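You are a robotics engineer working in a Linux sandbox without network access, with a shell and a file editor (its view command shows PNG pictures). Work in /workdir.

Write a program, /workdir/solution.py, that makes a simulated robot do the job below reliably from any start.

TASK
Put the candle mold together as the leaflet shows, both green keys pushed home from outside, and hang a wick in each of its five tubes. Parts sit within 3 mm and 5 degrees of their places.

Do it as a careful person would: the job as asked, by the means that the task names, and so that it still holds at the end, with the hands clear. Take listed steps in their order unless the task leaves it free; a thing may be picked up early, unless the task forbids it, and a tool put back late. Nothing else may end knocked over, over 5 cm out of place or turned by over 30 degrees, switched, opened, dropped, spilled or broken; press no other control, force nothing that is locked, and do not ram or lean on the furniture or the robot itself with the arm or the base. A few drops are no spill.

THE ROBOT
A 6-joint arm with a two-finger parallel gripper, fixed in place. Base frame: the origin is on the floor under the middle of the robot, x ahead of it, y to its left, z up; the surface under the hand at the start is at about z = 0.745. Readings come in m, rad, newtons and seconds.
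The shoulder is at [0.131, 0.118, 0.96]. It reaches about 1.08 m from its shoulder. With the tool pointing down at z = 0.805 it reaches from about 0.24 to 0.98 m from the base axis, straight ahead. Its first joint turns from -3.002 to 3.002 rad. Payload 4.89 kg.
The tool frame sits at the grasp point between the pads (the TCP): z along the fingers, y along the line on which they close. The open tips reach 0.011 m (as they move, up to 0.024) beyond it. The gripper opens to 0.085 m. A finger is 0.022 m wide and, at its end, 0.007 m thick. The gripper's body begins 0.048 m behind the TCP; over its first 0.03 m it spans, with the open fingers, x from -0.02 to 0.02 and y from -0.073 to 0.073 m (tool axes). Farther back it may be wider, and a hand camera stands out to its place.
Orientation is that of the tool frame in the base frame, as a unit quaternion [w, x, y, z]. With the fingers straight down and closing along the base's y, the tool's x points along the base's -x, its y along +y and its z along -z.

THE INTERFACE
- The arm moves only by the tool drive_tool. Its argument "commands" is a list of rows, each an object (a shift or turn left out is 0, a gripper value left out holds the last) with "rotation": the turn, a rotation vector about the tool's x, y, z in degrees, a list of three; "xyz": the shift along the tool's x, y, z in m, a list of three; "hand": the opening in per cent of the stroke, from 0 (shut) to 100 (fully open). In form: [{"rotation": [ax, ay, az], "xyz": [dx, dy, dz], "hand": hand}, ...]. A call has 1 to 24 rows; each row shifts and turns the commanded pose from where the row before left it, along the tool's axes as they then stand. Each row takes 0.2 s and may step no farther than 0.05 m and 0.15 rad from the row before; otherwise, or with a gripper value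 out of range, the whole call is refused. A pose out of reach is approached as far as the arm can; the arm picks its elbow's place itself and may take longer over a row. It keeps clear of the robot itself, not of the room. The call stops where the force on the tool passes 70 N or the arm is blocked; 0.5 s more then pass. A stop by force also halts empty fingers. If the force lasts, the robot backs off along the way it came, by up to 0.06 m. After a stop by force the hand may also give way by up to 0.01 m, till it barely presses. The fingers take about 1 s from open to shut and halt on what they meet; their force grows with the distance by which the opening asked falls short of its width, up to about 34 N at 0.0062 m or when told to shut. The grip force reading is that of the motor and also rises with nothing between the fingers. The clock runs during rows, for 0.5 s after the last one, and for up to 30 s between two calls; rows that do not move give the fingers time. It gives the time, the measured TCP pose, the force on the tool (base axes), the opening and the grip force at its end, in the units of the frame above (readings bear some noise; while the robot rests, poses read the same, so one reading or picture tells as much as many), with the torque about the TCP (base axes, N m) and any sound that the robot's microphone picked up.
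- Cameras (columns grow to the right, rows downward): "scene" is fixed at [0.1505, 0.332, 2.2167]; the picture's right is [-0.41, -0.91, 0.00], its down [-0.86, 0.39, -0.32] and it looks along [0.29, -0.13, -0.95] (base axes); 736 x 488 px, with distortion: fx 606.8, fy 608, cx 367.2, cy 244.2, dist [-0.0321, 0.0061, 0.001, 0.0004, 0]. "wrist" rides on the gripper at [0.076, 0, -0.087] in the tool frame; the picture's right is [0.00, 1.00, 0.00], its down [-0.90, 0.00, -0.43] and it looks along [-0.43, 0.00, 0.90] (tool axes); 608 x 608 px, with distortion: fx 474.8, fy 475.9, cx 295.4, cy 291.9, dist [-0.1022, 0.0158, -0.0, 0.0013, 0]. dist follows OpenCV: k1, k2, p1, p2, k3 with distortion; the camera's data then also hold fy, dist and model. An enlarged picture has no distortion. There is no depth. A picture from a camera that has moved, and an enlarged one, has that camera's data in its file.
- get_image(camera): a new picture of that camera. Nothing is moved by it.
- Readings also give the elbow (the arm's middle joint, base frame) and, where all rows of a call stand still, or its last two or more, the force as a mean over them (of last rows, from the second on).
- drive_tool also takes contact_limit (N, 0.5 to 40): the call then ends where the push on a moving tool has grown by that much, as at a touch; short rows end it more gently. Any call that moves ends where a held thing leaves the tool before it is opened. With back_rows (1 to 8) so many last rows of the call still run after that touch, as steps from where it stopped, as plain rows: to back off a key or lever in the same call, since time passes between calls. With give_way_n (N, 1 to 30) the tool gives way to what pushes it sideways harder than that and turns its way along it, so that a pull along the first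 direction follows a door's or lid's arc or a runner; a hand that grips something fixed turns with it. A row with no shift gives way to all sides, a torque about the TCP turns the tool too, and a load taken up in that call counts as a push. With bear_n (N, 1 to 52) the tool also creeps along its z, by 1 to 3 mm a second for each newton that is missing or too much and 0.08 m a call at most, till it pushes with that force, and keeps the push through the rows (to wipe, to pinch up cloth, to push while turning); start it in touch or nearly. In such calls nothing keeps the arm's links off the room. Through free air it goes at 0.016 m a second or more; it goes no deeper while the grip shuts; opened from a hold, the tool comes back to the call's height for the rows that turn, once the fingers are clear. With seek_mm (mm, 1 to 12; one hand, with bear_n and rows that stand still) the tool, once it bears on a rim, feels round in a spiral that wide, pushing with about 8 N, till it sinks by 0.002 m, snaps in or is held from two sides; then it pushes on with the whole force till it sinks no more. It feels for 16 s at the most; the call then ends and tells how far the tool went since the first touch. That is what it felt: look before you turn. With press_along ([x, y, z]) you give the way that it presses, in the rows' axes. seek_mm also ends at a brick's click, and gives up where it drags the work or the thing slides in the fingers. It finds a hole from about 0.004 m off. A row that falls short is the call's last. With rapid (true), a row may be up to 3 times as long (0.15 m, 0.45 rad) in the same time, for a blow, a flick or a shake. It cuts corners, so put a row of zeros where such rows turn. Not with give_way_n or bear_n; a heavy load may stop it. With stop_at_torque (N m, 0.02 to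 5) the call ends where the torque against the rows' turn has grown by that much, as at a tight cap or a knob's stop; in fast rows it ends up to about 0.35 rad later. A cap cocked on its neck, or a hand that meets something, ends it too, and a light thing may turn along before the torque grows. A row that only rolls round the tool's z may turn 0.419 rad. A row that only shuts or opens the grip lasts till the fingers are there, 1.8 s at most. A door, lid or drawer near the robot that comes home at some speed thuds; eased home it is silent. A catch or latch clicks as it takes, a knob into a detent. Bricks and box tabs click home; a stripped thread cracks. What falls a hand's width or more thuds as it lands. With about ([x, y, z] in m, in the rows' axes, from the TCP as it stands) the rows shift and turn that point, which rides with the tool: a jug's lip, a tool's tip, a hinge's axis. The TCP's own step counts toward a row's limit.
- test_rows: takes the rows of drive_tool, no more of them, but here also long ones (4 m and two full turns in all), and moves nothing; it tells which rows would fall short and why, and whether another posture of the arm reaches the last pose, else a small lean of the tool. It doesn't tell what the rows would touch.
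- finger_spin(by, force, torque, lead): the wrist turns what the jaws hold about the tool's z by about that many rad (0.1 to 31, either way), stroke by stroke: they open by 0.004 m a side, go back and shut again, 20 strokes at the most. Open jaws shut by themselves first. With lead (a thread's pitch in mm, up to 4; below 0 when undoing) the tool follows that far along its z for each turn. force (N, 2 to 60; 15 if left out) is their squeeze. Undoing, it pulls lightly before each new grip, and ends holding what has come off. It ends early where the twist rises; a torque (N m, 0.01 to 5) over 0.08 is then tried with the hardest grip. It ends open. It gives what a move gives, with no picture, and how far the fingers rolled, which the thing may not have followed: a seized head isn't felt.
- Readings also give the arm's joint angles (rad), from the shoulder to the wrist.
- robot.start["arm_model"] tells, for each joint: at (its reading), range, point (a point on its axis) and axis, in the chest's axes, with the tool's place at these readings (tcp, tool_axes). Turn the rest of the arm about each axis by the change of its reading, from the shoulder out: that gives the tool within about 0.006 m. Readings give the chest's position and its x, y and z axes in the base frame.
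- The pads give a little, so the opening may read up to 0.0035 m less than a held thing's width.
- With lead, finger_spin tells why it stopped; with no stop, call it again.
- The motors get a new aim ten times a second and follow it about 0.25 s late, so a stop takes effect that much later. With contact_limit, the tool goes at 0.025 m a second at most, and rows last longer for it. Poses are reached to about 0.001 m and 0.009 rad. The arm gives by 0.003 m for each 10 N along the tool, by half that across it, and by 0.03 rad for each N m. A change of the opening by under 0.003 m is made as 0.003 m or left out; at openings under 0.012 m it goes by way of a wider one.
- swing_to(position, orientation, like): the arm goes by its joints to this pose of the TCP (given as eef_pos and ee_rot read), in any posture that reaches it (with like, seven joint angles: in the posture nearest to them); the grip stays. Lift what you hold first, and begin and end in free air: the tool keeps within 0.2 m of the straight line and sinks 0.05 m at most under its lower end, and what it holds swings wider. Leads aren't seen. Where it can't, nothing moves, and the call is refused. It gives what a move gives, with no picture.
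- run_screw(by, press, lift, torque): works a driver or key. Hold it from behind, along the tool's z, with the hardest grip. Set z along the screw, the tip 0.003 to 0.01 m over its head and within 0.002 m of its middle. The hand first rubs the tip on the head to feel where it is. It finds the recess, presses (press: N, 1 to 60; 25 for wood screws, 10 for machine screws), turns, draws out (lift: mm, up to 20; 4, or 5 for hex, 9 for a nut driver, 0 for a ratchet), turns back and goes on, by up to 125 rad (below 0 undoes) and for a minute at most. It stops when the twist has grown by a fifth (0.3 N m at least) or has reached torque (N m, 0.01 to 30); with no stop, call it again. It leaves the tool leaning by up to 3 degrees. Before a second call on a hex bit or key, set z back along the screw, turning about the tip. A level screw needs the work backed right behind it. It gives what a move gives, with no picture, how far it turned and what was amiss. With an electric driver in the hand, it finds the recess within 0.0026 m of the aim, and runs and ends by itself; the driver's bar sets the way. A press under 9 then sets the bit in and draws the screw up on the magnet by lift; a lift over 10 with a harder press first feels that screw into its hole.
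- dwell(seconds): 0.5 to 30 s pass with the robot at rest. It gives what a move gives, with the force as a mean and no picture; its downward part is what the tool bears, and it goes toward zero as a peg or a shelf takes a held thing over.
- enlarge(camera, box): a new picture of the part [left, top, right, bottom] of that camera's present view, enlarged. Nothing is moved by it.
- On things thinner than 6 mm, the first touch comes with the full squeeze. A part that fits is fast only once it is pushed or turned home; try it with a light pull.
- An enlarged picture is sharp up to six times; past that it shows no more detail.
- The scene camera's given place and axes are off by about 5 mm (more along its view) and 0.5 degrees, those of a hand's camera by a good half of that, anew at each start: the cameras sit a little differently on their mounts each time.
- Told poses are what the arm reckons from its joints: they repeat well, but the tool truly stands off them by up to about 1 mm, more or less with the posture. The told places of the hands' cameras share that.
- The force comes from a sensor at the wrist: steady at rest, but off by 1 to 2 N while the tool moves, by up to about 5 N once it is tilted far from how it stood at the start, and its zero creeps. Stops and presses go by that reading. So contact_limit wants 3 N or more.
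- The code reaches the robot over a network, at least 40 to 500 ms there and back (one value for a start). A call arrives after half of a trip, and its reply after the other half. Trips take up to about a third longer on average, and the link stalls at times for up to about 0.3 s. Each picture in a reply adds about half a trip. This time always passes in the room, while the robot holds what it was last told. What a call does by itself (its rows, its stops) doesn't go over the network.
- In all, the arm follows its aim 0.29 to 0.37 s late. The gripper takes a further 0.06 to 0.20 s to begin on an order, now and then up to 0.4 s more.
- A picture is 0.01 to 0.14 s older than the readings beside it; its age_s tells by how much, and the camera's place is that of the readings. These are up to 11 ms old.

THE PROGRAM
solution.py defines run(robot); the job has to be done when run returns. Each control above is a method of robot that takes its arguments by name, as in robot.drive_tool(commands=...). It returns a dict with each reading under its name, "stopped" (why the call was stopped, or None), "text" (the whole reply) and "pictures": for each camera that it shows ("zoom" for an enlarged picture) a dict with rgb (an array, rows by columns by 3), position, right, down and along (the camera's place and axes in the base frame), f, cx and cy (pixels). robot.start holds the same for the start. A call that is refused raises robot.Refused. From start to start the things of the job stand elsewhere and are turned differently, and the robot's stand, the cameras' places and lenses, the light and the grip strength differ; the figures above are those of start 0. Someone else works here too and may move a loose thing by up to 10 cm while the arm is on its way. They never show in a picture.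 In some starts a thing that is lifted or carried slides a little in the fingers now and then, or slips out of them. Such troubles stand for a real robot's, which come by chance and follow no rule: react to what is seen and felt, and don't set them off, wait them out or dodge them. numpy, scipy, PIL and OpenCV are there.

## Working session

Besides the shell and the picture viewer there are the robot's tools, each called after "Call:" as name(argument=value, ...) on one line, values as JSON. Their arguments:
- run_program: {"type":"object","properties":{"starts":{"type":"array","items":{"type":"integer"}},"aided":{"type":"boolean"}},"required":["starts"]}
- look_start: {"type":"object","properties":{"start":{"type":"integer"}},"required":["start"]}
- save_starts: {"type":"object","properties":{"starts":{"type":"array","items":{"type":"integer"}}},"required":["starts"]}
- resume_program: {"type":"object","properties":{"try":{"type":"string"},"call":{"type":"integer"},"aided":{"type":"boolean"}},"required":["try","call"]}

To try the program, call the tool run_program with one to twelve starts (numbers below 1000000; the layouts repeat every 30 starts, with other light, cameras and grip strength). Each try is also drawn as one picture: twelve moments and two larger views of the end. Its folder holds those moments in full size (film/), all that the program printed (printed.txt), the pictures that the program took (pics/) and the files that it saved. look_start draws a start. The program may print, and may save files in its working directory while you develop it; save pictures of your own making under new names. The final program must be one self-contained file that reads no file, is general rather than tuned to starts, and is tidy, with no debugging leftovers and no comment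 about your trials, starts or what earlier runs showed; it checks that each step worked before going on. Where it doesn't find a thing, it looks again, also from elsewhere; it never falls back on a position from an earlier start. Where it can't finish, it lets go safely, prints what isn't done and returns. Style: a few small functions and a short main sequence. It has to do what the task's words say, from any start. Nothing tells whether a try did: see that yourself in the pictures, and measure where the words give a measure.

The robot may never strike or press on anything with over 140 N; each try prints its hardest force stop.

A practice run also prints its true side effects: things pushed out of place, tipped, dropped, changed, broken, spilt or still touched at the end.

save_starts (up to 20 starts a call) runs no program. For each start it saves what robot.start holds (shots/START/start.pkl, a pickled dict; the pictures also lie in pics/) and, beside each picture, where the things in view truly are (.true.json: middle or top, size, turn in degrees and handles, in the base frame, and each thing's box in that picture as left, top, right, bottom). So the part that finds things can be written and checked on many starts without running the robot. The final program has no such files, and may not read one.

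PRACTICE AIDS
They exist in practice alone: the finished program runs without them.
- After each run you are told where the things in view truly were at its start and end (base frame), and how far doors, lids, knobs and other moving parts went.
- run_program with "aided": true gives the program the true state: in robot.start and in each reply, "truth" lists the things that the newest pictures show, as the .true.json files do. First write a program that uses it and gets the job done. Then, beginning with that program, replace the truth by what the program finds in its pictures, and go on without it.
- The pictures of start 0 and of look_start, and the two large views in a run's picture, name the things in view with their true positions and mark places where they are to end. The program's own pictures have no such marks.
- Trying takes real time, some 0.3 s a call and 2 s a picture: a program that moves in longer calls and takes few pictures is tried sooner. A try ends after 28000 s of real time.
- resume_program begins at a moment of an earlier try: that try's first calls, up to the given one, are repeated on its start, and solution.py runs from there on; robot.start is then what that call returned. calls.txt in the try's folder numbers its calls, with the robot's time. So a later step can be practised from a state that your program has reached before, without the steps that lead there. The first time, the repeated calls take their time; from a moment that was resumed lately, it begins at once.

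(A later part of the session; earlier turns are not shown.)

```bash
cd /workdir && cat src/d_find.py src/d_parts.py src/e_arm.py
```

```text
# ---------------------------------------------------------------- finding things

def level_outline(shape, z):
    """The shape's edge points at the height z, and their directions as doubled complex angles."""
    keep = (np.abs(shape.points[:, 2] - z) < 1.3 * MM) & (np.abs(shape.tangents[:, 2]) < 0.1)
    weight = np.where(shape.rim[keep], 1.0, 0.7)
    return shape.points[keep, :2] @ (1, 1j), weight * (shape.tangents[keep, :2] @ (1, 1j)) ** 2


def edge_map(view, z, centre, radius, cell):
    """The picture's edges on the level z as doubled complex directions, and the map's corner."""
    ticks = np.arange(-radius, radius, cell)
    x, y = np.meshgrid(centre[0] + ticks, centre[1] + ticks)
    pixels = view.project(np.stack([x, y, np.full_like(x, z)], -1))
    inside = ((pixels > 0) & (pixels < view.size - 1)).all(-1)
    image = cv2.GaussianBlur(sample(view.lab, pixels), (0, 0), 0.8)
    gx, gy = (cv2.Sobel(image, cv2.CV_32F, *d, scale=0.125) for d in ((1, 0), (0, 1)))
    doubled = -((gx + 1j * gy) ** 2).sum(-1)
    return inside * doubled / (np.abs(doubled) + 2.0), complex(x[0, 0], y[0, 0])


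def find_outline(view, outline, z, centre, radius, yaws, count, cell=2.5 * MM):
    """The best places (x, y, yaw) for a level outline within the radius round the centre."""
    points, directions = outline
    edges, corner = edge_map(view, z, centre, radius, cell)
    size = [fft.next_fast_len(n + int(np.abs(points).max() / cell)) for n in edges.shape]
    spectrum = fft.fft2(edges.astype(np.complex64), size)
    best, best_yaw = np.zeros(edges.shape), np.zeros(edges.shape)
    for yaw in yaws:
        spin = np.exp(1j * np.radians(yaw))
        cells = np.round(points * spin / cell)
        kernel = np.zeros(size, np.complex64)
        np.add.at(kernel, (cells.imag.astype(int), cells.real.astype(int)), directions * spin ** 2)
        score = fft.ifft2(spectrum * fft.fft2(kernel).conj()).real[:len(edges), :len(edges)]
        best_yaw[score > best] = yaw
        best = np.maximum(best, score)
    rows, columns = np.nonzero((best == cv2.dilate(best, np.ones((7, 7)))) & (best > 0))
    order = np.argsort(-best[rows, columns])[:count]
    return [(corner.real + c * cell, corner.imag + r * cell, best_yaw[r, c])
            for r, c in zip(rows[order], columns[order])]


def find_flat(views, kind, centre, radius):
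    """The pose of the base or of a tray and its support, searched for in the first view."""
    shape = SHAPES[kind]
    z = TABLE - shape.corners[:, 2].min()
    starts = []
    for level in {0.0, shape.corners[:, 2].max()}:
        points, directions = level_outline(shape, level)
        middle = (points.real.min() + points.real.max()) / 2
        places = find_outline(views[0], (points - middle, directions), z + level, centre, radius, range(0, 180, 2), 4)
        starts += [shift(x, y, z) @ turn("z", yaw + flip) @ shift(-middle) for x, y, yaw in places for flip in (0, 180)]
    poses = [refine(views, shape, T, (6, 4, 3, 2), FLAT) for T in starts] or [shift(*centre)]
    T = max(poses, key=lambda T: (edge_hits(views, shape, T, 1.5) - 0.35).sum())
    return support(views, shape, T, 1.5), T


# What each kind of thing looks like, by its redness, yellowness and lightness relative to the wood.
COLOURS = {
    "cup": lambda red, yellow, light: red > 0.7,
    "key": lambda red, yellow, light: red < -0.65,
    "cloth": lambda red, yellow, light: red < -0.55,
    "post": lambda red, yellow, light: (red > 0.15) & (red < 0.7) & (light < -0.55),
    "plate": lambda red, yellow, light: (red > 0.14) & (red < 0.6) & (yellow > 0.25) & (light > -0.95),
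    "wick": lambda red, yellow, light: (abs(red) < 0.15) & (yellow + 0.4 * light > 0.25) & (yellow > 0.08),
    "mouth": lambda red, yellow, light: (red < 0.18) & (light + 0.6 * np.minimum(yellow, 0) < -0.5),
    "tube": lambda red, yellow, light: (red < 0) & (yellow < -0.12) & (light > -0.5),
    "base": lambda red, yellow, light: (red < -0.22) & (red > -0.7) & (yellow < -0.2),
    "leaflet": lambda red, yellow, light: (red < -0.1) & (yellow < -0.22) & (light > -0.1),
}
LOOKALIKES = {"key": ("cloth", "leaflet"), "wick": ("cloth",), "tube": ("base", "leaflet", "tube"), "post": ("plate",),
              "leaflet": ("base",)}
LOG = []  # DBG
# The ways in which each kind may rest: turns about its x axis, and about its y axis.
RESTS = {"cup": ((0, 40, 90, 180), ()), "key": ((0, 45, 90, 180, 270, 315), (25, -25, -90)), "post": ((0, 90, 180), (90,)),
         "wick": ((0, 95), (100,)), "tube": ((88.5,), ())}
RANDOM = np.random.default_rng(0)


@functools.lru_cache(maxsize=None)
def coloured_points(kind, count=70):
    """Points of the shape that show the kind's colour from any side."""
    shape = SHAPES[kind]
    if kind == "mouth":
        return np.vstack([ring(4, 106, n=6), ring(9.5, 106, n=12)]) * MM
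    if kind == "leaflet":
        sheet = itertools.product([0], np.linspace(-200, 200, 11), np.linspace(0, 290, 7))
        return apply(turn("y", 30), list(sheet)) * MM
    if kind == "tube":
        return np.vstack([ring(3, z, n=3) for z in range(6, 106, 5)]) * MM
    solids = {"wick": shape.solids[:1], "post": shape.solids[::2]}.get(kind, shape.solids)
    corners = np.vstack(solids)
    points = RANDOM.uniform(corners.min(0), corners.max(0), (4000, 3))
    depth = -shape.distance(points)
    if kind == "plate":
        depth[np.abs(points[:, 1]) < 15 * MM] = 0
    return points[depth > 0.5 * MM][:count]


def evidence(view, kind, known=()):
    """An image: 1 where the kind's colour shows, -1 where it does not, 0 where known things may interfere."""
    explained, tall = list(view.blinds), []
    for thing in known:
        if thing.looks == kind or thing.kind in LOOKALIKES.get(kind, ()):
            explained.append((SHAPES.get(thing.looks, thing.shape), thing.T))
        elif thing.kind in ("post", "tube", "tube tray", "wick tray") and kind not in ("mouth", "wick"):
            tall.append((SHAPES["rack"] if thing.kind.endswith("tray") else thing.shape, thing.T))
    image = np.where(COLOURS[kind](*view.hue), 1, np.where(view.silhouette(tall), -0.2, -1)).astype(np.float32)
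    image[cv2.dilate(view.silhouette(explained).astype(np.uint8), np.ones((3, 3))) > 0] = 0
    if kind == "mouth":
        racks = view.silhouette((SHAPES["rack"], thing.T @ shift(z=z)) for thing in known
                                for z in (0, 12 * MM) if thing.kind == "tube tray")
        image[view.silhouette(bodies(thing for thing in known if thing.kind == "leaflet")) & ~racks] = 0
    if kind == "key":
        _, labels, stats, middles = cv2.connectedComponentsWithStats((COLOURS[kind](*view.hue)).astype(np.uint8))
        widths = np.sqrt(stats[:, cv2.CC_STAT_AREA]) * view.pixel_size(view.on_level(middles, TABLE))
        image[(widths > 45 * MM)[labels] & (labels > 0)] = 0
    if kind in ("cloth", "leaflet"):
        image = cv2.morphologyEx(image, cv2.MORPH_CLOSE, np.ones((41, 41)))
    image[[0, -1]] = image[:, [0, -1]] = 0
    return image


def vote(views, images, points):
    """The sum of all views' evidence at the points (any array of at least two points in rows)."""
    flat = points.reshape(-1, points.shape[-2], 3).astype(np.float32)
    return sum(sample(image, view.project(flat)) for view, image in zip(views, images)).reshape(points.shape[:-1])


def climb(views, images, kind, seed, rest=np.eye(4), tumble=0.0):
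    """Poses near the seed, each improved by trial till its points lie on the colour; the best first."""
    points = coloured_points(kind)
    middle, size = points.mean(0), np.linalg.norm(points - points.mean(0), axis=1).max()
    rot = np.array([turn("z", yaw) @ rest for yaw in RANDOM.uniform(0, 30) + np.arange(0, 360, 30)])[:, :3, :3]
    place = np.tile(seed, (len(rot), 1))
    for spread in (0.4, 0.3, 0.2, 0.15, 0.1, 0.1, 0.07, 0.05, 0.03, 0.03):
        noise = RANDOM.normal(0, spread, (len(rot), 16, 6)) * (size, size, size, tumble, tumble, 0.7)
        noise[:, 0] = 0
        rots = Rotation.from_rotvec(noise[..., 3:].reshape(-1, 3)).as_matrix().reshape(-1, 16, 3, 3) @ rot[:, None]
        places = place[:, None] + noise[..., :3]
        clouds = (points - middle) @ rots.swapaxes(-1, -2) + places[:, :, None]
        sunk = (TABLE - clouds[..., 2].min(-1)).clip(0)
        places[..., 2] += sunk
        clouds[..., 2] += sunk[..., None]
        leaning = np.linalg.norm(rots[..., 2, :] - rest[2, :3], axis=-1)
        scores = vote(views, images, clouds).mean(-1) / len(views) - 0.3 * leaning
        order = np.argsort(-scores.max(1))
        pick = order, scores.argmax(1)[order]
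        rot, place = rots[pick], places[pick]
    return [(score, pose(p - r @ middle, r)) for score, p, r in zip(scores[pick], place, rot)]


class Thing:
    """Something on the table. A part of the mold that is in its place has that slot's number;
    a key that sits in its post may still stand proud of it."""

    def __init__(self, kind, T, shape=None):
        self.kind, self.T = kind, T
        self.shape = shape or SHAPES[kind]
        self.slot, self.parked = None, False
        self.proud, self.pushes = None, 0

    @property
    def loose(self):
        return self.kind in HOLDS and self.slot is None

    @property
    def middle(self):
        return apply(self.T, self.shape.middle)

    @property
    def upright(self):
        return angle(self.T[:3, 2], UP) < 8

    @property
    def looks(self):
        """The colour and shape to know it by: a standing tube mirrors the wood and shows only its mouth."""
        return "mouth" if self.kind == "tube" and self.upright else self.kind

    @property
    def comfort(self):
        """The gap that the hand likes to keep: wide for what tips over or is known only roughly."""
        tippy = self.kind in ("tube", "post") and self.upright and self.slot is None
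        steady = self.kind in ("base", "plate") or self.slot is not None
        return (25 if self.kind == "leaflet" else 16 if tippy else 3 if steady else 6) * MM

    def overlaps(self, other):
        points = apply(inv(other.T) @ self.T, coloured_points(self.looks))
        return other.kind not in ("base", "plate", "cloth") and (other.shape.distance(points) < 0.5 * MM).mean() > 0.3


def bodies(things):
    return [(thing.shape, thing.T) for thing in things]


def alike(kind, A, B):
    """Whether two poses of this kind of thing are nearly the same, symmetry aside."""
    axes = {"key": (0, 2), "post": (0, 2), "wick": (0, 2), "plate": (0, 2)}.get(kind, (2,))
    cosines = [A[:3, i] @ B[:3, i] if i == 2 or kind == "key" else abs(A[:3, i] @ B[:3, i]) for i in axes]
    middle = SHAPES[kind].middle
    return min(cosines) > 0.92 and np.linalg.norm(apply(A, middle) - apply(B, middle)) < 6 * MM


def colour_share(views, kind, T, others=()):
    """The share of the thing's visible points that show its colour."""
    points = apply(T, coloured_points(kind))
    shown = [COLOURS[kind](*view.hue[:, *view.project(points[view.sees(points, others)]).round().astype(int).T[::-1]])
             for view in views]
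    return np.concatenate(shown).sum() / (sum(map(len, shown)) + 2)


def rests(kind):
    return [turn(axis, a) for axis, angles in zip("xy", RESTS.get(kind, ((0,), ()))) for a in angles]


def levelled(kind, T):
    """The nearest pose in which the thing rests flat on one of its faces, or None if it is far from all."""
    up = T[2, :3]
    faces = [sign * axis for axis in np.eye(3) for sign in (1, -1)]
    if kind in ("cup", "tube", "mouth"):
        faces = [UP, -UP, unit(unit(up * (1, 1, 0)) + (0.025 * UP if kind == "tube" else 0))]
    face = max(faces, key=lambda f: f @ up)
    if angle(face, up) > 16:
        return None
    spin = unit(np.cross(face, up)) * np.radians(angle(face, up))
    middle = pose(SHAPES[kind].middle)
    return T @ middle @ twist([0, 0, 0, *spin]) @ inv(middle)


Fit = collections.namedtuple("Fit", "merit score T level")


def polish(views, kind, T, reaches, others, level):
    """Refines a pose, held level or free, and rates it: merit ranks rival poses, a score over 1 is a sure find."""
    shape = SHAPES[kind]
    T = refine(views, shape, T, reaches, LEVEL if level else FREE, others)
    sunk = max(0.0, TABLE - 2 * MM - apply(T, shape.corners)[:, 2].min())
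    colour = colour_share(views, kind, T, others) - 40 * sunk
    hits = edge_hits(views, shape, T, others=others)
    merit = (hits - 0.3).sum().clip(0) * colour * (1 if not level else 1.35 if kind == "cup" else 1.12)
    return Fit(merit, hits.sum() / (len(hits) + 8) + 0.5 * colour, T, level)


def settle(views, kind, T, others, reaches=(4, 3, 2, 1.5, 1)):
    """The better of the free and the level fit that start from this pose."""
    fits = [] if kind == "mouth" else [polish(views, kind, T, reaches, others, False)]
    flat = levelled(kind, fits[0].T if fits else T)
    if flat is not None:
        fits.append(polish(views, kind, flat, reaches, others, True))
    return max(fits, key=lambda f: f.merit)


def fit(views, images, kind, seed, others):
    """The pose of a thing of this kind at the seed that suits the pictures best."""
    shape, fits = SHAPES[kind], []
    reach = np.array([1, 0.7, 0.5]) * (8 if kind in ("plate", "post", "tube") else 4)
    for tumble in (0, 0.6, 0.6):
        trials = [trial for rest in rests(kind) for trial in climb(views, images, kind, seed, rest, tumble)]
        top, starts = max(score for score, _ in trials), []
        for score, T in sorted(trials, key=lambda trial: -trial[0]):
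            if score > top - 0.25 and len(starts) < 16 and not any(alike(kind, T, other) for other in starts):
                starts.append(T)
        rough = [polish(views, kind, T, reach, others, not tumble) for T in starts]
        starts = [f.T for f in sorted(rough, key=lambda f: -f.merit)[:4]]
        if kind in ("plate", "post", "tube"):
            length = np.eye(3)[np.ptp(shape.corners, axis=0).argmax()]
            starts += [starts[0] @ pose(slide * MM * length) for slide in (-16, -8, 8, 16)]
        if kind in ("post", "tube", "cup"):
            starts.append(starts[0] @ pose(shape.middle) @ turn("x", 180) @ pose(-shape.middle))
        fits += [settle(views, kind, T, others) for T in starts]
        best = max(fits, key=lambda f: f.merit)
        if best.score > 1.15 and best.level or best.score < 0.65 or kind == "mouth":
            break
        seed = apply(best.T, coloured_points(kind).mean(0))
    return best


def lattice(centre, radius, low, high, cell=6):
    """Points that fill the room round the centre, between two heights (mm) over the table."""
    ticks = np.arange(-radius, radius, cell * MM)
    heights = TABLE + np.arange(low, high, cell) * MM
    z, x, y = np.meshgrid(heights, centre[0] + ticks, centre[1] + ticks, indexing="ij")
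    return np.stack([x, y, z], -1).astype(np.float32)


def find_cloth(views, centre, radius):
    """A green heap much larger than a key, as a convex thing, if there is one."""
    grid = lattice(centre, radius, 3, 70)
    images = [evidence(view, "cloth") for view in views]
    green = sum(vote([view], [image], grid) > 0.5 for view, image in zip(views, images))
    labels, count = ndimage.label((green >= 2) & (vote(views, images, grid) > green - 0.5))
    sizes = np.bincount(labels.ravel(), minlength=2)[1:]
    if sizes.max() < 400:
        return []
    points = grid[labels == sizes.argmax() + 1]
    directions = np.vstack([ring(1, z, n=12) for z in (-2, 0, 0.7, 2.5)])
    corners = points[(points @ directions.T).argmax(0)]
    return [Thing("cloth", pose(points.mean(0)), shape=Shape([(corners - points.mean(0)) / MM], spacing=8))]


def find_leaflet(views, tray, known):
    """The leaflet on its stand behind the trays, near enough to keep the hand off it, if it is there."""
    images = [np.minimum(image, 3 * image) for image in (evidence(view, "leaflet", known) for view in views)]
    sheet, before = coloured_points("leaflet"), np.linspace((-0.02, -0.2, 0), (-0.02, 0.2, 0), 11)
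    places = itertools.product(np.arange(0.03, 0.3, 0.015), np.arange(-0.6, 0.05, 0.02), range(-20, 21, 5))
    poses = np.array([tray @ shift(x, y, TABLE - BOARD) @ turn("z", yaw) for x, y, yaw in places])
    votes = vote(views, images, np.vstack([sheet, before]) @ poses[:, :3, :3].swapaxes(1, 2) + poses[:, None, :3, 3])
    T = poses[(votes[:, :len(sheet)].sum(1) - 3 * votes[:, len(sheet):].sum(1)).argmax()]
    T = refine(views, SHAPES["leaflet"], T, (20, 12, 6, 3), FLAT)
    return [Thing("leaflet", T)] if colour_share(views, "leaflet", T) > 0.4 else []


def detect(views, kind, centre, radius, known, count):
    """Up to `count` things of the kind round the centre that are not among the known things."""
    grid = lattice(centre, radius, *{"mouth": (102, 126, 4), "tube": (6, 42)}.get(kind, (6, 130)))
    pixels = [view.project(grid.reshape(-1, grid.shape[2], 3)) for view in views]
    found, tried = [], np.zeros(grid.shape[:3], bool)
    for thing in known:
        if thing.kind in ("leaflet", "cloth"):
            distance = thing.shape.distance(apply(inv(thing.T), grid.reshape(-1, 3))).reshape(tried.shape)
            tried |= distance < (50 if thing.kind == "leaflet" and kind == "mouth" else 4) * MM
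    for _ in range(count + 6):
        things = known + found
        images = [evidence(view, kind, things) for view in views]
        votes = sum(map(sample, images, pixels)).reshape(tried.shape)
        if kind == "mouth":
            votes = ndimage.uniform_filter(votes, (1, 5, 5)) - ndimage.uniform_filter(votes, (1, 11, 11))
        else:
            votes = ndimage.uniform_filter(votes, {"key": 2, "wick": 2, "post": 4}.get(kind, 3))
        votes[tried] = 0
        if len(found) == count or votes.max() < (0.6 if kind == "wick" else 1.1):
            break
        seed = grid.reshape(-1, 3)[votes.argmax()].astype(float)
        near = np.argsort([view.pixel_size(seed) + (not view.sees(seed[None])[0]) for view in views])[:5]
        _, score, T, _ = fit([views[i] for i in near], [images[i] for i in near], kind, seed, bodies(things))
        tried |= np.linalg.norm(grid - seed, axis=-1) < 20 * MM
        LOG.append((kind, seed, votes.max(), score, T))  # DBG
        thing = Thing("tube" if kind == "mouth" else kind, T)
        if kind in ("cup", "tube") and not thing.upright:
            thing.T = frame(T[:3, 3], T[:3, 2], UP + (1e-3, 0, 0))
        if score > (0.85 if kind == "mouth" else 1.0) and not any(thing.overlaps(other) for other in things):
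            found.append(thing)
    return found


# ---------------------------------------------------------------- the arm

def blend(A, B, share):
    spin = Rotation.from_matrix(A[:3, :3].T @ B[:3, :3]).as_rotvec()
    return pose(A[:3, 3] + share * (B[:3, 3] - A[:3, 3]), A[:3, :3] @ cv2.Rodrigues(share * spin)[0])


def between(A, B, step):
    """Evenly spaced poses on the straight way from A to B, without A."""
    distance, rotation = gap(A, B)
    count = int(max(1, np.ceil(distance / step), np.ceil(rotation / 8)))
    return [blend(A, B, i / count) for i in range(1, count + 1)]


class Kinematics:
    """The arm's joints, as robot.start describes them."""

    def __init__(self, start):
        model = start["arm_model"]
        self.used = [i for i, axis in enumerate(model["axis"]) if np.any(axis)]
        chest = np.array(start["chest position"], float)
        self.rest, self.limits, axes, points = (np.array(model[k], float)[self.used]
                                                for k in ("at", "range", "axis", "point"))
        self.axes, self.points = unit(axes), points + chest
        self.tool = frame(chest + model["tcp"], model["tool_axes"][2], model["tool_axes"][0])

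    def forward(self, q):
        """The tool's pose, and each joint's point and axis."""
        T, points, axes = np.eye(4), [], []
        for point, axis, change in zip(self.points, self.axes, q - self.rest):
            points.append(apply(T, point))
            axes.append(T[:3, :3] @ axis)
            rot = cv2.Rodrigues(axis * change)[0]
            T = T @ pose(point - rot @ point, rot)
        return T @ self.tool, np.array(points), np.array(axes)

    def solve(self, T):
        """Joint angles for the pose in the start's kind of posture, or None if it is out of easy reach."""
        swing = heading(T[:3, 3] - self.points[0]) - heading(self.tool[:3, 3] - self.points[0])
        roll = heading(T[:3, 1]) - heading(self.tool[:3, 1]) - swing
        q = self.rest + np.radians([swing, 0, 0, 0, 0, -roll])
        for _ in range(25):
            now, points, axes = self.forward(q)
            error = np.r_[T[:3, 3] - now[:3, 3], cv2.Rodrigues(T[:3, :3] @ now[:3, :3].T)[0].ravel()]
            if np.abs(error).max() < 2e-4:
                q[5] = (q[5] + np.pi) % (2 * np.pi) - np.pi
                inside = (q > self.limits[:, 0] + 0.08).all() and (q < self.limits[:, 1] - 0.08).all()
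                return q if inside and q[2] > 0.3 and abs(np.sin(q[4])) > 0.4 else None
            J = np.hstack([np.cross(axes, now[:3, 3] - points), axes]).T
            step = J.T @ np.linalg.solve(J @ J.T + 1e-4 * np.eye(6), error)
            q = q + step / max(1.0, np.abs(step).max() / 0.5)
            if q[2] < 0.1:
                break
        return None

    def spheres(self, q):
        """The middles of balls, 6 cm in radius, that cover the forearm and the wrist."""
        T, points, _ = self.forward(q)
        chain = [points[2], points[3], points[4], apply(T, (0, 0, -0.242))]
        return np.vstack([np.linspace(a, b, n) for a, b, n in zip(chain, chain[1:], (8, 4, 4))])


class Trouble(Exception):
    """A step did not work."""


class Arm:
    """Moves the hand and takes pictures. `hand` is where it is and `aim` where it was last told to be,
    both by the wrist camera's reckoning."""

    def __init__(self, robot):
        self.robot = robot
        self.joints = Kinematics(robot.start)
        self.mount, self.wood = np.eye(4), None
        self.offsets = [np.zeros(6)]
        self.note(robot.start)
        self.aim = self.hand

    def note(self, reply):
        w, x, y, z = reply["ee_rot"]
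        self.reading = pose(reply["eef_pos"], Rotation.from_quat([x, y, z, w]).as_matrix())
        bias = twist(np.mean(self.offsets[-12:], axis=0))
        self.hand = pose(self.reading[:3, 3] + bias[:3, 3], bias[:3, :3] @ self.reading[:3, :3])
        self.q = np.array(reply["joint angles"])[self.joints.used]
        CALLS[0] += 1  # DBG
        self.width, self.force, self.stopped = reply["width"], np.array(reply["contact_force"]), reply["stopped"]

    def follow(self, path, step=45 * MM, **options):
        """Drives through the poses and comes to rest; returns False if something stopped the hand."""
        poses = [self.aim] + [T for A, B in zip([self.aim, *path], path) for T in between(A, B, step)]
        poses += [path[-1]] * (1 if step < 10 * MM else 3)
        force = self.force
        for first in range(0, len(poses) - 1, 24):
            batch = poses[first:first + 25]
            moves = [inv(A) @ B for A, B in zip(batch, batch[1:])]
            self.note(self.robot.drive_tool(commands=[
                {"xyz": M[:3, 3].tolist(), "rotation": Rotation.from_matrix(M[:3, :3]).as_rotvec(True).tolist()}
                for M in moves], **options))
            log("    drive", len(moves), options or "", "off", (self.hand[:3, 3] - batch[-1][:3, 3]) / MM, "%.2f" % gap(self.hand, batch[-1])[1], "F", self.force, (self.stopped or "")[:70 if self.stopped and "as much as" in self.stopped else 300], level=2)  # DBG
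            if self.stopped:
                self.aim = self.hand
                return False
        pushed = np.linalg.norm(self.force - force) > 3
        self.aim = blend(path[-1], self.hand, 0 if pushed else 0.25 if gap(path[-1], self.hand)[0] < 1.3 * MM else 0.8)
        return True

    def go(self, *path, step=45 * MM, **options):
        """Like follow, for a way that has to be free."""
        if not self.follow(path, step, **options):
            raise Trouble(f"the hand was stopped: {self.stopped}")

    def grip(self, width):
        for _ in range(3):
            self.note(self.robot.drive_tool(commands=[{"hand": float(np.clip(100 * width / STROKE, 0, 100))}, {}]))
            log("    grip %.1f -> %.1f" % (width / MM, self.width / MM), "F", self.force, self.stopped or "", level=2)  # DBG
            if not self.stopped:
                break
            self.aim = self.hand
        return self.width

    def look(self):
        view = View(self.robot.get_image(camera="wrist")["pictures"]["wrist"], self.mount, self.wood)
        self.hand = view.told @ inv(LENS)
        CALLS[0] += 1  # DBG
        spin = cv2.Rodrigues(self.hand[:3, :3] @ self.reading[:3, :3].T)[0].ravel()
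        self.offsets.append(np.r_[self.hand[:3, 3] - self.reading[:3, 3], spin])
        log("    look #%d" % CALLS[0], level=2)  # DBG
        view.blinds = [(hand_at(self.width, True).grown(1.5 * MM), self.hand)]
        return view


def tool_down(bearing, pitch=0.0):
    """Fingers down, the camera looking toward the bearing; pitch swings the fingers that way, too."""
    return turn("z", bearing) @ turn("y", 180 - pitch)


def viewpoint(target, bearing, slant, distance):
    """The hand's pose for seeing the target from `slant` degrees off the vertical."""
    T = tool_down(bearing, slant - 15)
    sight = T[:3, :3] @ (-np.sin(np.radians(15)), 0, np.cos(np.radians(15)))
    return pose(np.asarray(target) - distance * sight - T[:3, :3] @ LENS[:3, 3], T[:3, :3])
```

```bash
cd /workdir && cat src/f_plan.py
```

```text
# ---------------------------------------------------------------- planning grasps

# Where each kind can be gripped: the closing axis, the x, y and z range (mm) between the pads, and a penalty.
HOLDS = {
    "cup": [(1, (-3, 3), (-12.5, 12.5), (10.5, 16), 0), (1, (-3, 3), (-12.5, 12.5), (2, 16), 0.1)],
    "post": [(0, (-6, 6), (-11, 11), (88, 110), 0.1), (1, (-6, 6), (-13, 13), (88, 110), 0.2),
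             *[(axis, (-11, 11), (-18, 18), (z - 11, z + 11), (68 - z) / 100)
               for axis in (0, 1) for z in (68, 54, 40, 24)]],
    "plate": [(1, (x - 10, x + 10), (-28, 28), (-9, -1), abs(x) / 50) for x in (0, -20, 20)],
    "key": [(1, (-12.4, 0), (-7, 7), (3, 20), 0), (0, (-12.4, 0), (-7, 7), (9, 20), 0.2),
            (2, (-12.4, 0), (-7, 7), (0, 20), 0.2), (0, (-12.4, 22), (-2, 2), (0.5, 6), 1),
            *[(axis, (4, 20), (-4, 4), (0.2, 8.3), 0.7) for axis in (1, 2)]],
    "tube": [(1, (-3, 3), (-13.5, 13.5), (94, 106), 0),
             *[(1, (-3, 3), (-11, 11), (z - 9, z + 9), 0.2) for z in (78, 64, 50, 36, 26)]],
    "wick": [(1, (-10, 10), (-4.5, 4.5), (3, 13), 0), (0, (-15, 15), (-3, 3), (3, 13), 0.3)],
}
SPINS = {"cup": range(0, 360, 15), "tube": range(0, 360, 15), "key": (0,)}
SKEWS = {"key": (0, -15, 15, -30, 30, -42, 42), "post": (0, -12, 12), "wick": (0, -15, 15), "tube": (0, -12, 12)}
SLACK = 12 * MM
RELEASE = 8 * MM
SQUEEZE = 10 * MM
CEILING = TABLE + 0.155

Grasp = collections.namedtuple("Grasp", "cost G width centre")
Plan = collections.namedtuple("Plan", "cost thing grasp pinch opening way goals")


def spins(kind):
    """The turns about its z axis that leave a thing of this kind looking the same."""
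    return [turn("z", a) for a in SPINS.get(kind, (0, 180))]


@functools.lru_cache(maxsize=None)
def grasps(kind):
    """Poses of the hand in the frame of a thing of this kind, those with the most pad on it first."""
    found = []
    for axis, *ranges, penalty in HOLDS[kind]:
        low, high = np.array(ranges).T * MM
        centre, size = (low + high) / 2, high - low
        closing, u, v = np.roll(np.eye(3), -axis, axis=0)
        face = np.array([a * u + b * v for a in np.linspace(-0.5, 0.5, 9) for b in np.linspace(-0.5, 0.5, 9)]) * size
        rolls = (0, -6, 6, -9, 9, -12, 12, -15, 15) if kind == "plate" else (0,)
        sides = {"plate": (0,), "key": (0, -3, 3, -5, 5, -7.5, 7.5)}.get(kind, (0, -3, 3, -6, 6))
        for sign, a, roll in itertools.product((1, -1), np.radians(range(0, 360, 15)), rolls):
            along = np.cos(a) * u + np.sin(a) * v
            T = frame(centre, along, np.cross(sign * closing, along))
            x, _, z = (face @ T[:3, :3]).T / MM
            for side, depth in itertools.product(sides, (-2, 0, 1.5, 3, 4.5, 6, 8, 11)):
                share = np.mean((np.abs(x - side) < 11) & (z < depth - size[axis] / MM / 2 * np.radians(abs(roll))))
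                cost = penalty + 1.5 * (1 - share) ** 2 + 0.02 * abs(side) + 0.01 * abs(roll) - 0.002 * depth
                if share > 0.28:
                    G = T @ turn("x", roll) @ shift(x=side * MM, z=depth * MM - fingertip(size[axis]))
                    end_on = kind == "post" and abs(unit(apply(G, LENS[:3, 3]) - centre)[2]) > 0.93
                    found.append(Grasp(cost + 0.3 * end_on, G, size[axis] + abs(roll) * 0.1 * MM, centre))
    return sorted(found, key=lambda grasp: grasp.cost)


@functools.lru_cache(maxsize=None)
def fits_round(kind, index):
    """Whether nothing but the pads touches the thing in this one of its grasps."""
    _, G, width, _ = grasps(kind)[index]
    return all(SHAPES[kind].gap_to(hand_at(width + more), G) > gap
               for more, gap in ((2 * MM, 0.3 * MM), (SLACK, 1.5 * MM)))


def slant_cost(hands):
    """How unwelcome the slant of each of the hand's poses is."""
    pitch, roll = np.degrees(np.arccos(-hands[..., 2, 2].clip(-1, 1))), np.abs(hands[..., 2, 1])
    outward = (hands[..., :2, 0] * unit(hands[..., :2, 3])).sum(-1)
    return np.where((pitch < 63) & (roll < 0.7), 0.3 * (pitch / 45) ** 2 + roll + 0.04 * (1 + outward), np.inf)


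def along_way(T, offsets, step=12 * MM):
    """Poses on the way from T through the offsets from it."""
    corners = [T] + [pose(offset) @ T for offset in offsets]
    return [P for A, B in zip(corners, corners[1:]) for P in between(A, B, step)]


class Room:
    """Tells how much space the things on the table leave for the arm, the hand and what it holds."""

    def __init__(self, things, floor, joints, snags):
        self.floor, self.joints, self.snags = floor, joints, snags
        self.items = [(piece, thing) for thing in things
                      for piece in (thing.shape.pieces if thing.kind.endswith("tray") else [thing.shape])]
        self.balls = np.array([[*apply(thing.T, piece.middle), piece.radius] for piece, thing in self.items])
        low = [apply(thing.T, piece.corners)[:, 2].max() < BOARD + 4 * MM for piece, thing in self.items]
        self.comfort = np.where(low + [True], 3 * MM, [thing.comfort for _, thing in self.items] + [0])
        self.soft = np.array([thing.kind == "cloth" for _, thing in self.items] + [False])

    def gaps(self, shape, T):
        """The shape's gap to each thing and, last, to the table."""
        gaps = np.full(len(self.comfort), FAR)
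        gaps[-1] = apply(T, shape.corners)[:, 2].min() - self.floor
        for i, ball in enumerate(self.balls):
            if np.linalg.norm(ball[:3] - apply(T, shape.middle)) < ball[3] + shape.radius + FAR:
                gaps[i] = shape.gap_to(self.items[i][0], inv(T) @ self.items[i][1].T)
        return gaps

    def rough_crowding(self, hands, width):
        """A quick lower bound of the crowding at each of many poses of the hand, by a few of its points."""
        shape = hand_at(width)
        few = np.vstack([shape.solids[0][:8], shape.solids[4][:8], shape.wire[::14]])
        points = few @ hands[:, :3, :3].swapaxes(1, 2) + hands[:, None, :3, 3]
        gaps = np.full((len(self.comfort), *points.shape[:2]), FAR)
        gaps[-1] = points[..., 2] - self.floor
        for i, (piece, thing) in enumerate(self.items):
            if np.linalg.norm(self.balls[i, :3] - hands[:, :3, 3], axis=1).min() < self.balls[i, 3] + 0.22:
                local = (points - thing.T[:3, 3]) @ thing.T[:3, :3]
                near = (np.abs(local - piece.middle) < piece.half + self.comfort[i]).all(-1)
                if near.any():
                    gaps[i, near] = piece.distance(local[near])
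        share = (gaps.min(2) / self.comfort[:, None]).clip(None, 1)
        return np.where(share.min(0) < 0.28, np.inf, ((1 - share) ** 2).sum(0))

    def crowding(self, poses, width):
        """How unwelcome it is that the hand passes through the poses; infinite where it comes too near."""
        share = np.ones(len(self.comfort))
        for T in poses:
            share = np.minimum(share, self.gaps(hand_at(width), T) / self.comfort)
            if share.min() < 0.28:
                return np.inf
        return ((1 - share) ** 2).sum()

    def arm_is_clear(self, q):
        if q is None:
            return False
        balls = self.joints.spheres(q)
        gaps = [piece.distance(apply(inv(thing.T), balls)).min() for piece, thing in self.items]
        return min([balls[:, 2].min() - self.floor, *gaps]) > 70 * MM

    def reaches(self, *poses):
        return all(self.arm_is_clear(self.joints.solve(T)) for T in poses)

    def lets_out(self, shape, T, way):
        """Whether a thing can go this way without pressing on what it touches now or meeting anything else."""
        now = self.gaps(shape, T)
        least = np.where(self.soft & (now < 0), -1, np.minimum(now - 1.5 * MM, 0.3 * self.comfort))
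        return all((self.gaps(shape, P) > least).all() for P in along_way(T, way))

    def sunk(self, shape, T):
        """Whether a thing sits in a hole."""
        return self.gaps(shape, T)[~self.soft].min() < -3.5 * MM

    def snagged(self, hand):
        """Whether a grasp with about this pose of the hand has failed before."""
        return any(distance < 5 * MM and rotation < 12 for distance, rotation in (gap(hand, T) for T in self.snags))


def headroom(shape, T):
    """The way up that takes a shape in this pose over all the parts."""
    return max(CEILING + 10 * MM - apply(T, shape.corners)[:, 2].min(), 45 * MM) * UP


def ways_out(room, thing):
    """Ways to take a thing from its place, as offsets: straight up or, where that is barred, first sideways."""
    lift, hop = headroom(thing.shape, thing.T), 6 * MM * UP
    if thing.kind == "key" and room.sunk(thing.shape, thing.T):
        return [[-0.03 * thing.T[:3, 0], lift - 0.03 * thing.T[:3, 0]]]
    if room.lets_out(thing.shape, thing.T, [lift]):
        return [[lift]]
    ways = ([hop, hop + side, side + lift] for far in (0.025, 0.05, 0.08) for side in ring(far, 0, n=16))
    return list(itertools.islice((way for way in ways if room.lets_out(thing.shape, thing.T, way)), 4))


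def hand_leaves(shape, T, hand, width, way):
    """Whether the open hand can go this way without brushing the thing between its fingers."""
    return all(shape.gap_to(hand_at(width), inv(T) @ P) > 1.5 * MM for P in along_way(hand, way, 20 * MM))


def pick_cost(room, thing, hand, width, opening, ways, budget):
    """The cost of taking the thing with the hand in this pose, and the way out: one of the given ways,
    or back along the fingers."""
    cost = max(room.crowding([hand], width), room.crowding([hand], opening))
    if cost < budget and not room.snagged(hand) and room.reaches(hand):
        back = -0.08 * hand[:3, 2]
        backward = [back, back * (1, 1, 0) + headroom(thing.shape, thing.T)]
        for way in ways + ([] if room.sunk(thing.shape, thing.T) else [backward]):
            total = max(cost, room.crowding(along_way(hand, way), opening)) + 0.15 * (len(way) - 1)
            if (total < budget and room.reaches(pose(way[-1]) @ hand)
                    and hand_leaves(thing.shape, thing.T, hand, opening, way)
                    and (way is not backward or room.lets_out(thing.shape, thing.T, way))):
                return total, way
    return np.inf, None


def place_cost(room, goal, hand, width, budget):
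    """The cost of setting a thing down at the goal with the hand in this pose, and of leaving it there."""
    cost = max(room.crowding([hand], width), room.crowding([hand], width + RELEASE))
    lift = headroom(SHAPES[goal.kind], goal.T)
    if (cost < budget and room.reaches(hand, pose(goal.entry + lift) @ hand)
            and hand_leaves(SHAPES[goal.kind], goal.T, hand, width + RELEASE, [lift])):
        return max(cost, room.crowding(along_way(hand, [lift], 20 * MM), width + RELEASE))
    return np.inf


def cheapest(bounds, judge, budget, gain=0.04):
    """Nearly the least (cost, result) that judge(i, budget) gives, asked only where the lower bound
    leaves hope of the gain."""
    best = np.inf, None
    for i in np.argsort(bounds, kind="stable"):
        if bounds[i] >= min(budget, best[0] - gain):
            break
        cost, result = judge(i, min(budget, best[0]))
        if cost < min(budget, best[0]):
            best = cost, result
        gain += 0.003 * np.isfinite(best[0])
    return best


def cost_bounds(room, hands, costs, width):
    """The costs of the hand's poses, with a lower bound of their crowding added."""
    costs, possible = costs.copy(), np.isfinite(costs)
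    if possible.any():
        costs[possible] += room.rough_crowding(hands[possible], width)
    return costs


def best_goal(room, goals, G, width, budget):
    """The cost and the choice of the best goal for a thing that is held with the hand at G in its frame."""
    hands = np.array([goal.T for goal in goals]) @ G
    costs = slant_cost(hands) + [goal.cost for goal in goals]

    def judge(i, budget):
        return costs[i] + place_cost(room, goals[i], hands[i], width, budget - costs[i]), goals[i]

    return cheapest(cost_bounds(room, hands, np.where(costs < budget, costs, np.inf), width + RELEASE), judge, budget)


def pinches(thing, skews):
    """The hand's poses for each of the thing's grasps: every spin of it, turned by every skew (degrees)
    about the vertical. The closing fingers straighten a thing that they meet askew."""
    options = grasps(thing.kind)
    spun = thing.T @ np.array(spins(thing.kind))
    hands = spun @ np.array([grasp.G for grasp in options])[:, None]
    pivots = np.tile(np.eye(4), (*hands.shape[:2], 1, 1))
    pivots[..., 3] = np.einsum("jab,ib->ija", spun, np.array([[*grasp.centre, 1] for grasp in options]))
    return np.hstack([pivots @ turn("z", skew) @ (2 * np.eye(4) - pivots) @ hands for skew in skews])


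def least_opening(thing, hand, width):
    """The narrowest opening with which the fingers safely pass the thing."""
    openings = (opening for opening in width + np.arange(6, 28, 3) * MM
                if thing.shape.gap_to(hand_at(opening), inv(thing.T) @ hand) > 2.2 * MM)
    return next(openings, width + SLACK)


def plan_move(room, thing, goals, budget, tight=False, gain=0.04):
    """The cheapest way to bring the thing to one of the goals with one grasp, or None.
    In a tight spot the fingers open less and may meet the thing askew."""
    options, ways = grasps(thing.kind), ways_out(room, thing)
    skews = SKEWS.get(thing.kind, (0,)) if tight and thing.looks != "mouth" else (0,)
    picks = pinches(thing, skews)
    at_pick = slant_cost(picks) + 0.01 * np.repeat(np.abs(skews), len(spins(thing.kind)))
    holds = np.array([grasp.G for grasp in options])
    at_place = np.min([slant_cost(goal.T @ holds) + goal.cost for goal in goals], axis=0)

    def judge(i, budget):
        grasp = options[i]
        budget -= grasp.cost
        bounds = cost_bounds(room, picks[i], at_pick[i], grasp.width + SLACK / (2 if tight else 1))
        if bounds.min() + at_place[i] > budget:
            return np.inf, None

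        def judge_pick(j, budget):
            opening = least_opening(thing, picks[i, j], grasp.width) if tight else grasp.width + SLACK
            cost, way = pick_cost(room, thing, picks[i, j], grasp.width, opening, ways, budget - at_pick[i, j])
            return at_pick[i, j] + cost, (grasp, inv(thing.T) @ picks[i, j], opening, way)

        pick, choice = cheapest(bounds, judge_pick, budget - at_place[i])
        if choice is None or not fits_round(thing.kind, i):
            return np.inf, None
        return grasp.cost + pick + best_goal(room, goals, grasp.G, grasp.width, budget - pick)[0], choice

    cost, choice = cheapest([grasp.cost for grasp in options] + at_pick.min(1) + at_place, judge, budget, gain)
    return Plan(cost, thing, *choice, goals) if cost < budget else None


# ---------------------------------------------------------------- where the parts belong

# The places of the parts in the base's frame, in the leaflet's order.
SLOTS = {
    "cup": [shift(x * MM, 0, -8 * MM) for x in PITCH],
    "post": [shift(x * MM) for x in ENDS],
    "plate": [shift(z=90 * MM)],
    "key": [turn("z", a) @ shift(-114 * MM, 0, 90 * MM) for a in (0, 180)],
    "tube": [shift(x * MM, 0, -4 * MM) for x in PITCH],
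    "wick": [shift(x * MM, 0, 102 * MM) @ turn("z", 90) for x in PITCH],
}
# How far (mm) each kind goes down into its place, and from how high over its seat it may be let go.
DEPTH = {"cup": 8, "post": 12, "plate": 33, "key": 0, "tube": 94, "wick": 85}
DROPS = {"cup": (0, 2), "tube": (0, 4, 8)}
# The ways in which each kind may be laid on the table, as turns of the upright thing.
LYING = {"cup": [("y", 90), ("y", -90), ("y", 180)], "post": [("y", 90), ("y", -90), ("x", 90), ("x", -90)],
         "plate": [("x", 0)], "key": [("x", 90), ("x", -90), ("y", -90)], "tube": [("y", 88.5), ("y", -88.5)],
         "wick": [("x", 92), ("x", -92)]}


class Goal:
    """A place for a thing: its seat in the frame of an anchor (or of the robot), how deep it goes in
    and from how high it is let go. A key also slides in from outside."""

    def __init__(self, kind, anchor, seat, cost=0.0, depth=0.0, drop=0.0, slot=None):
        self.kind, self.anchor, self.seat, self.slot = kind, anchor, seat, slot
        self.cost, self.depth, self.drop = cost + 0.06 * drop, depth * MM, drop * MM
        self.slides = kind == "key" and slot is not None

    @property
    def T(self):
        return shift(z=self.drop) @ (self.anchor.T @ self.seat if self.anchor else self.seat)

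    @property
    def entry(self):
        return -27 * MM * self.slides * self.T[:3, 0]


def slot_goals(kind, base, slot):
    return [Goal(kind, base, SLOTS[kind][slot] @ spin, 0, DEPTH[kind], drop, slot)
            for spin, drop in itertools.product(spins(kind), DROPS.get(kind, (0,)))]
```

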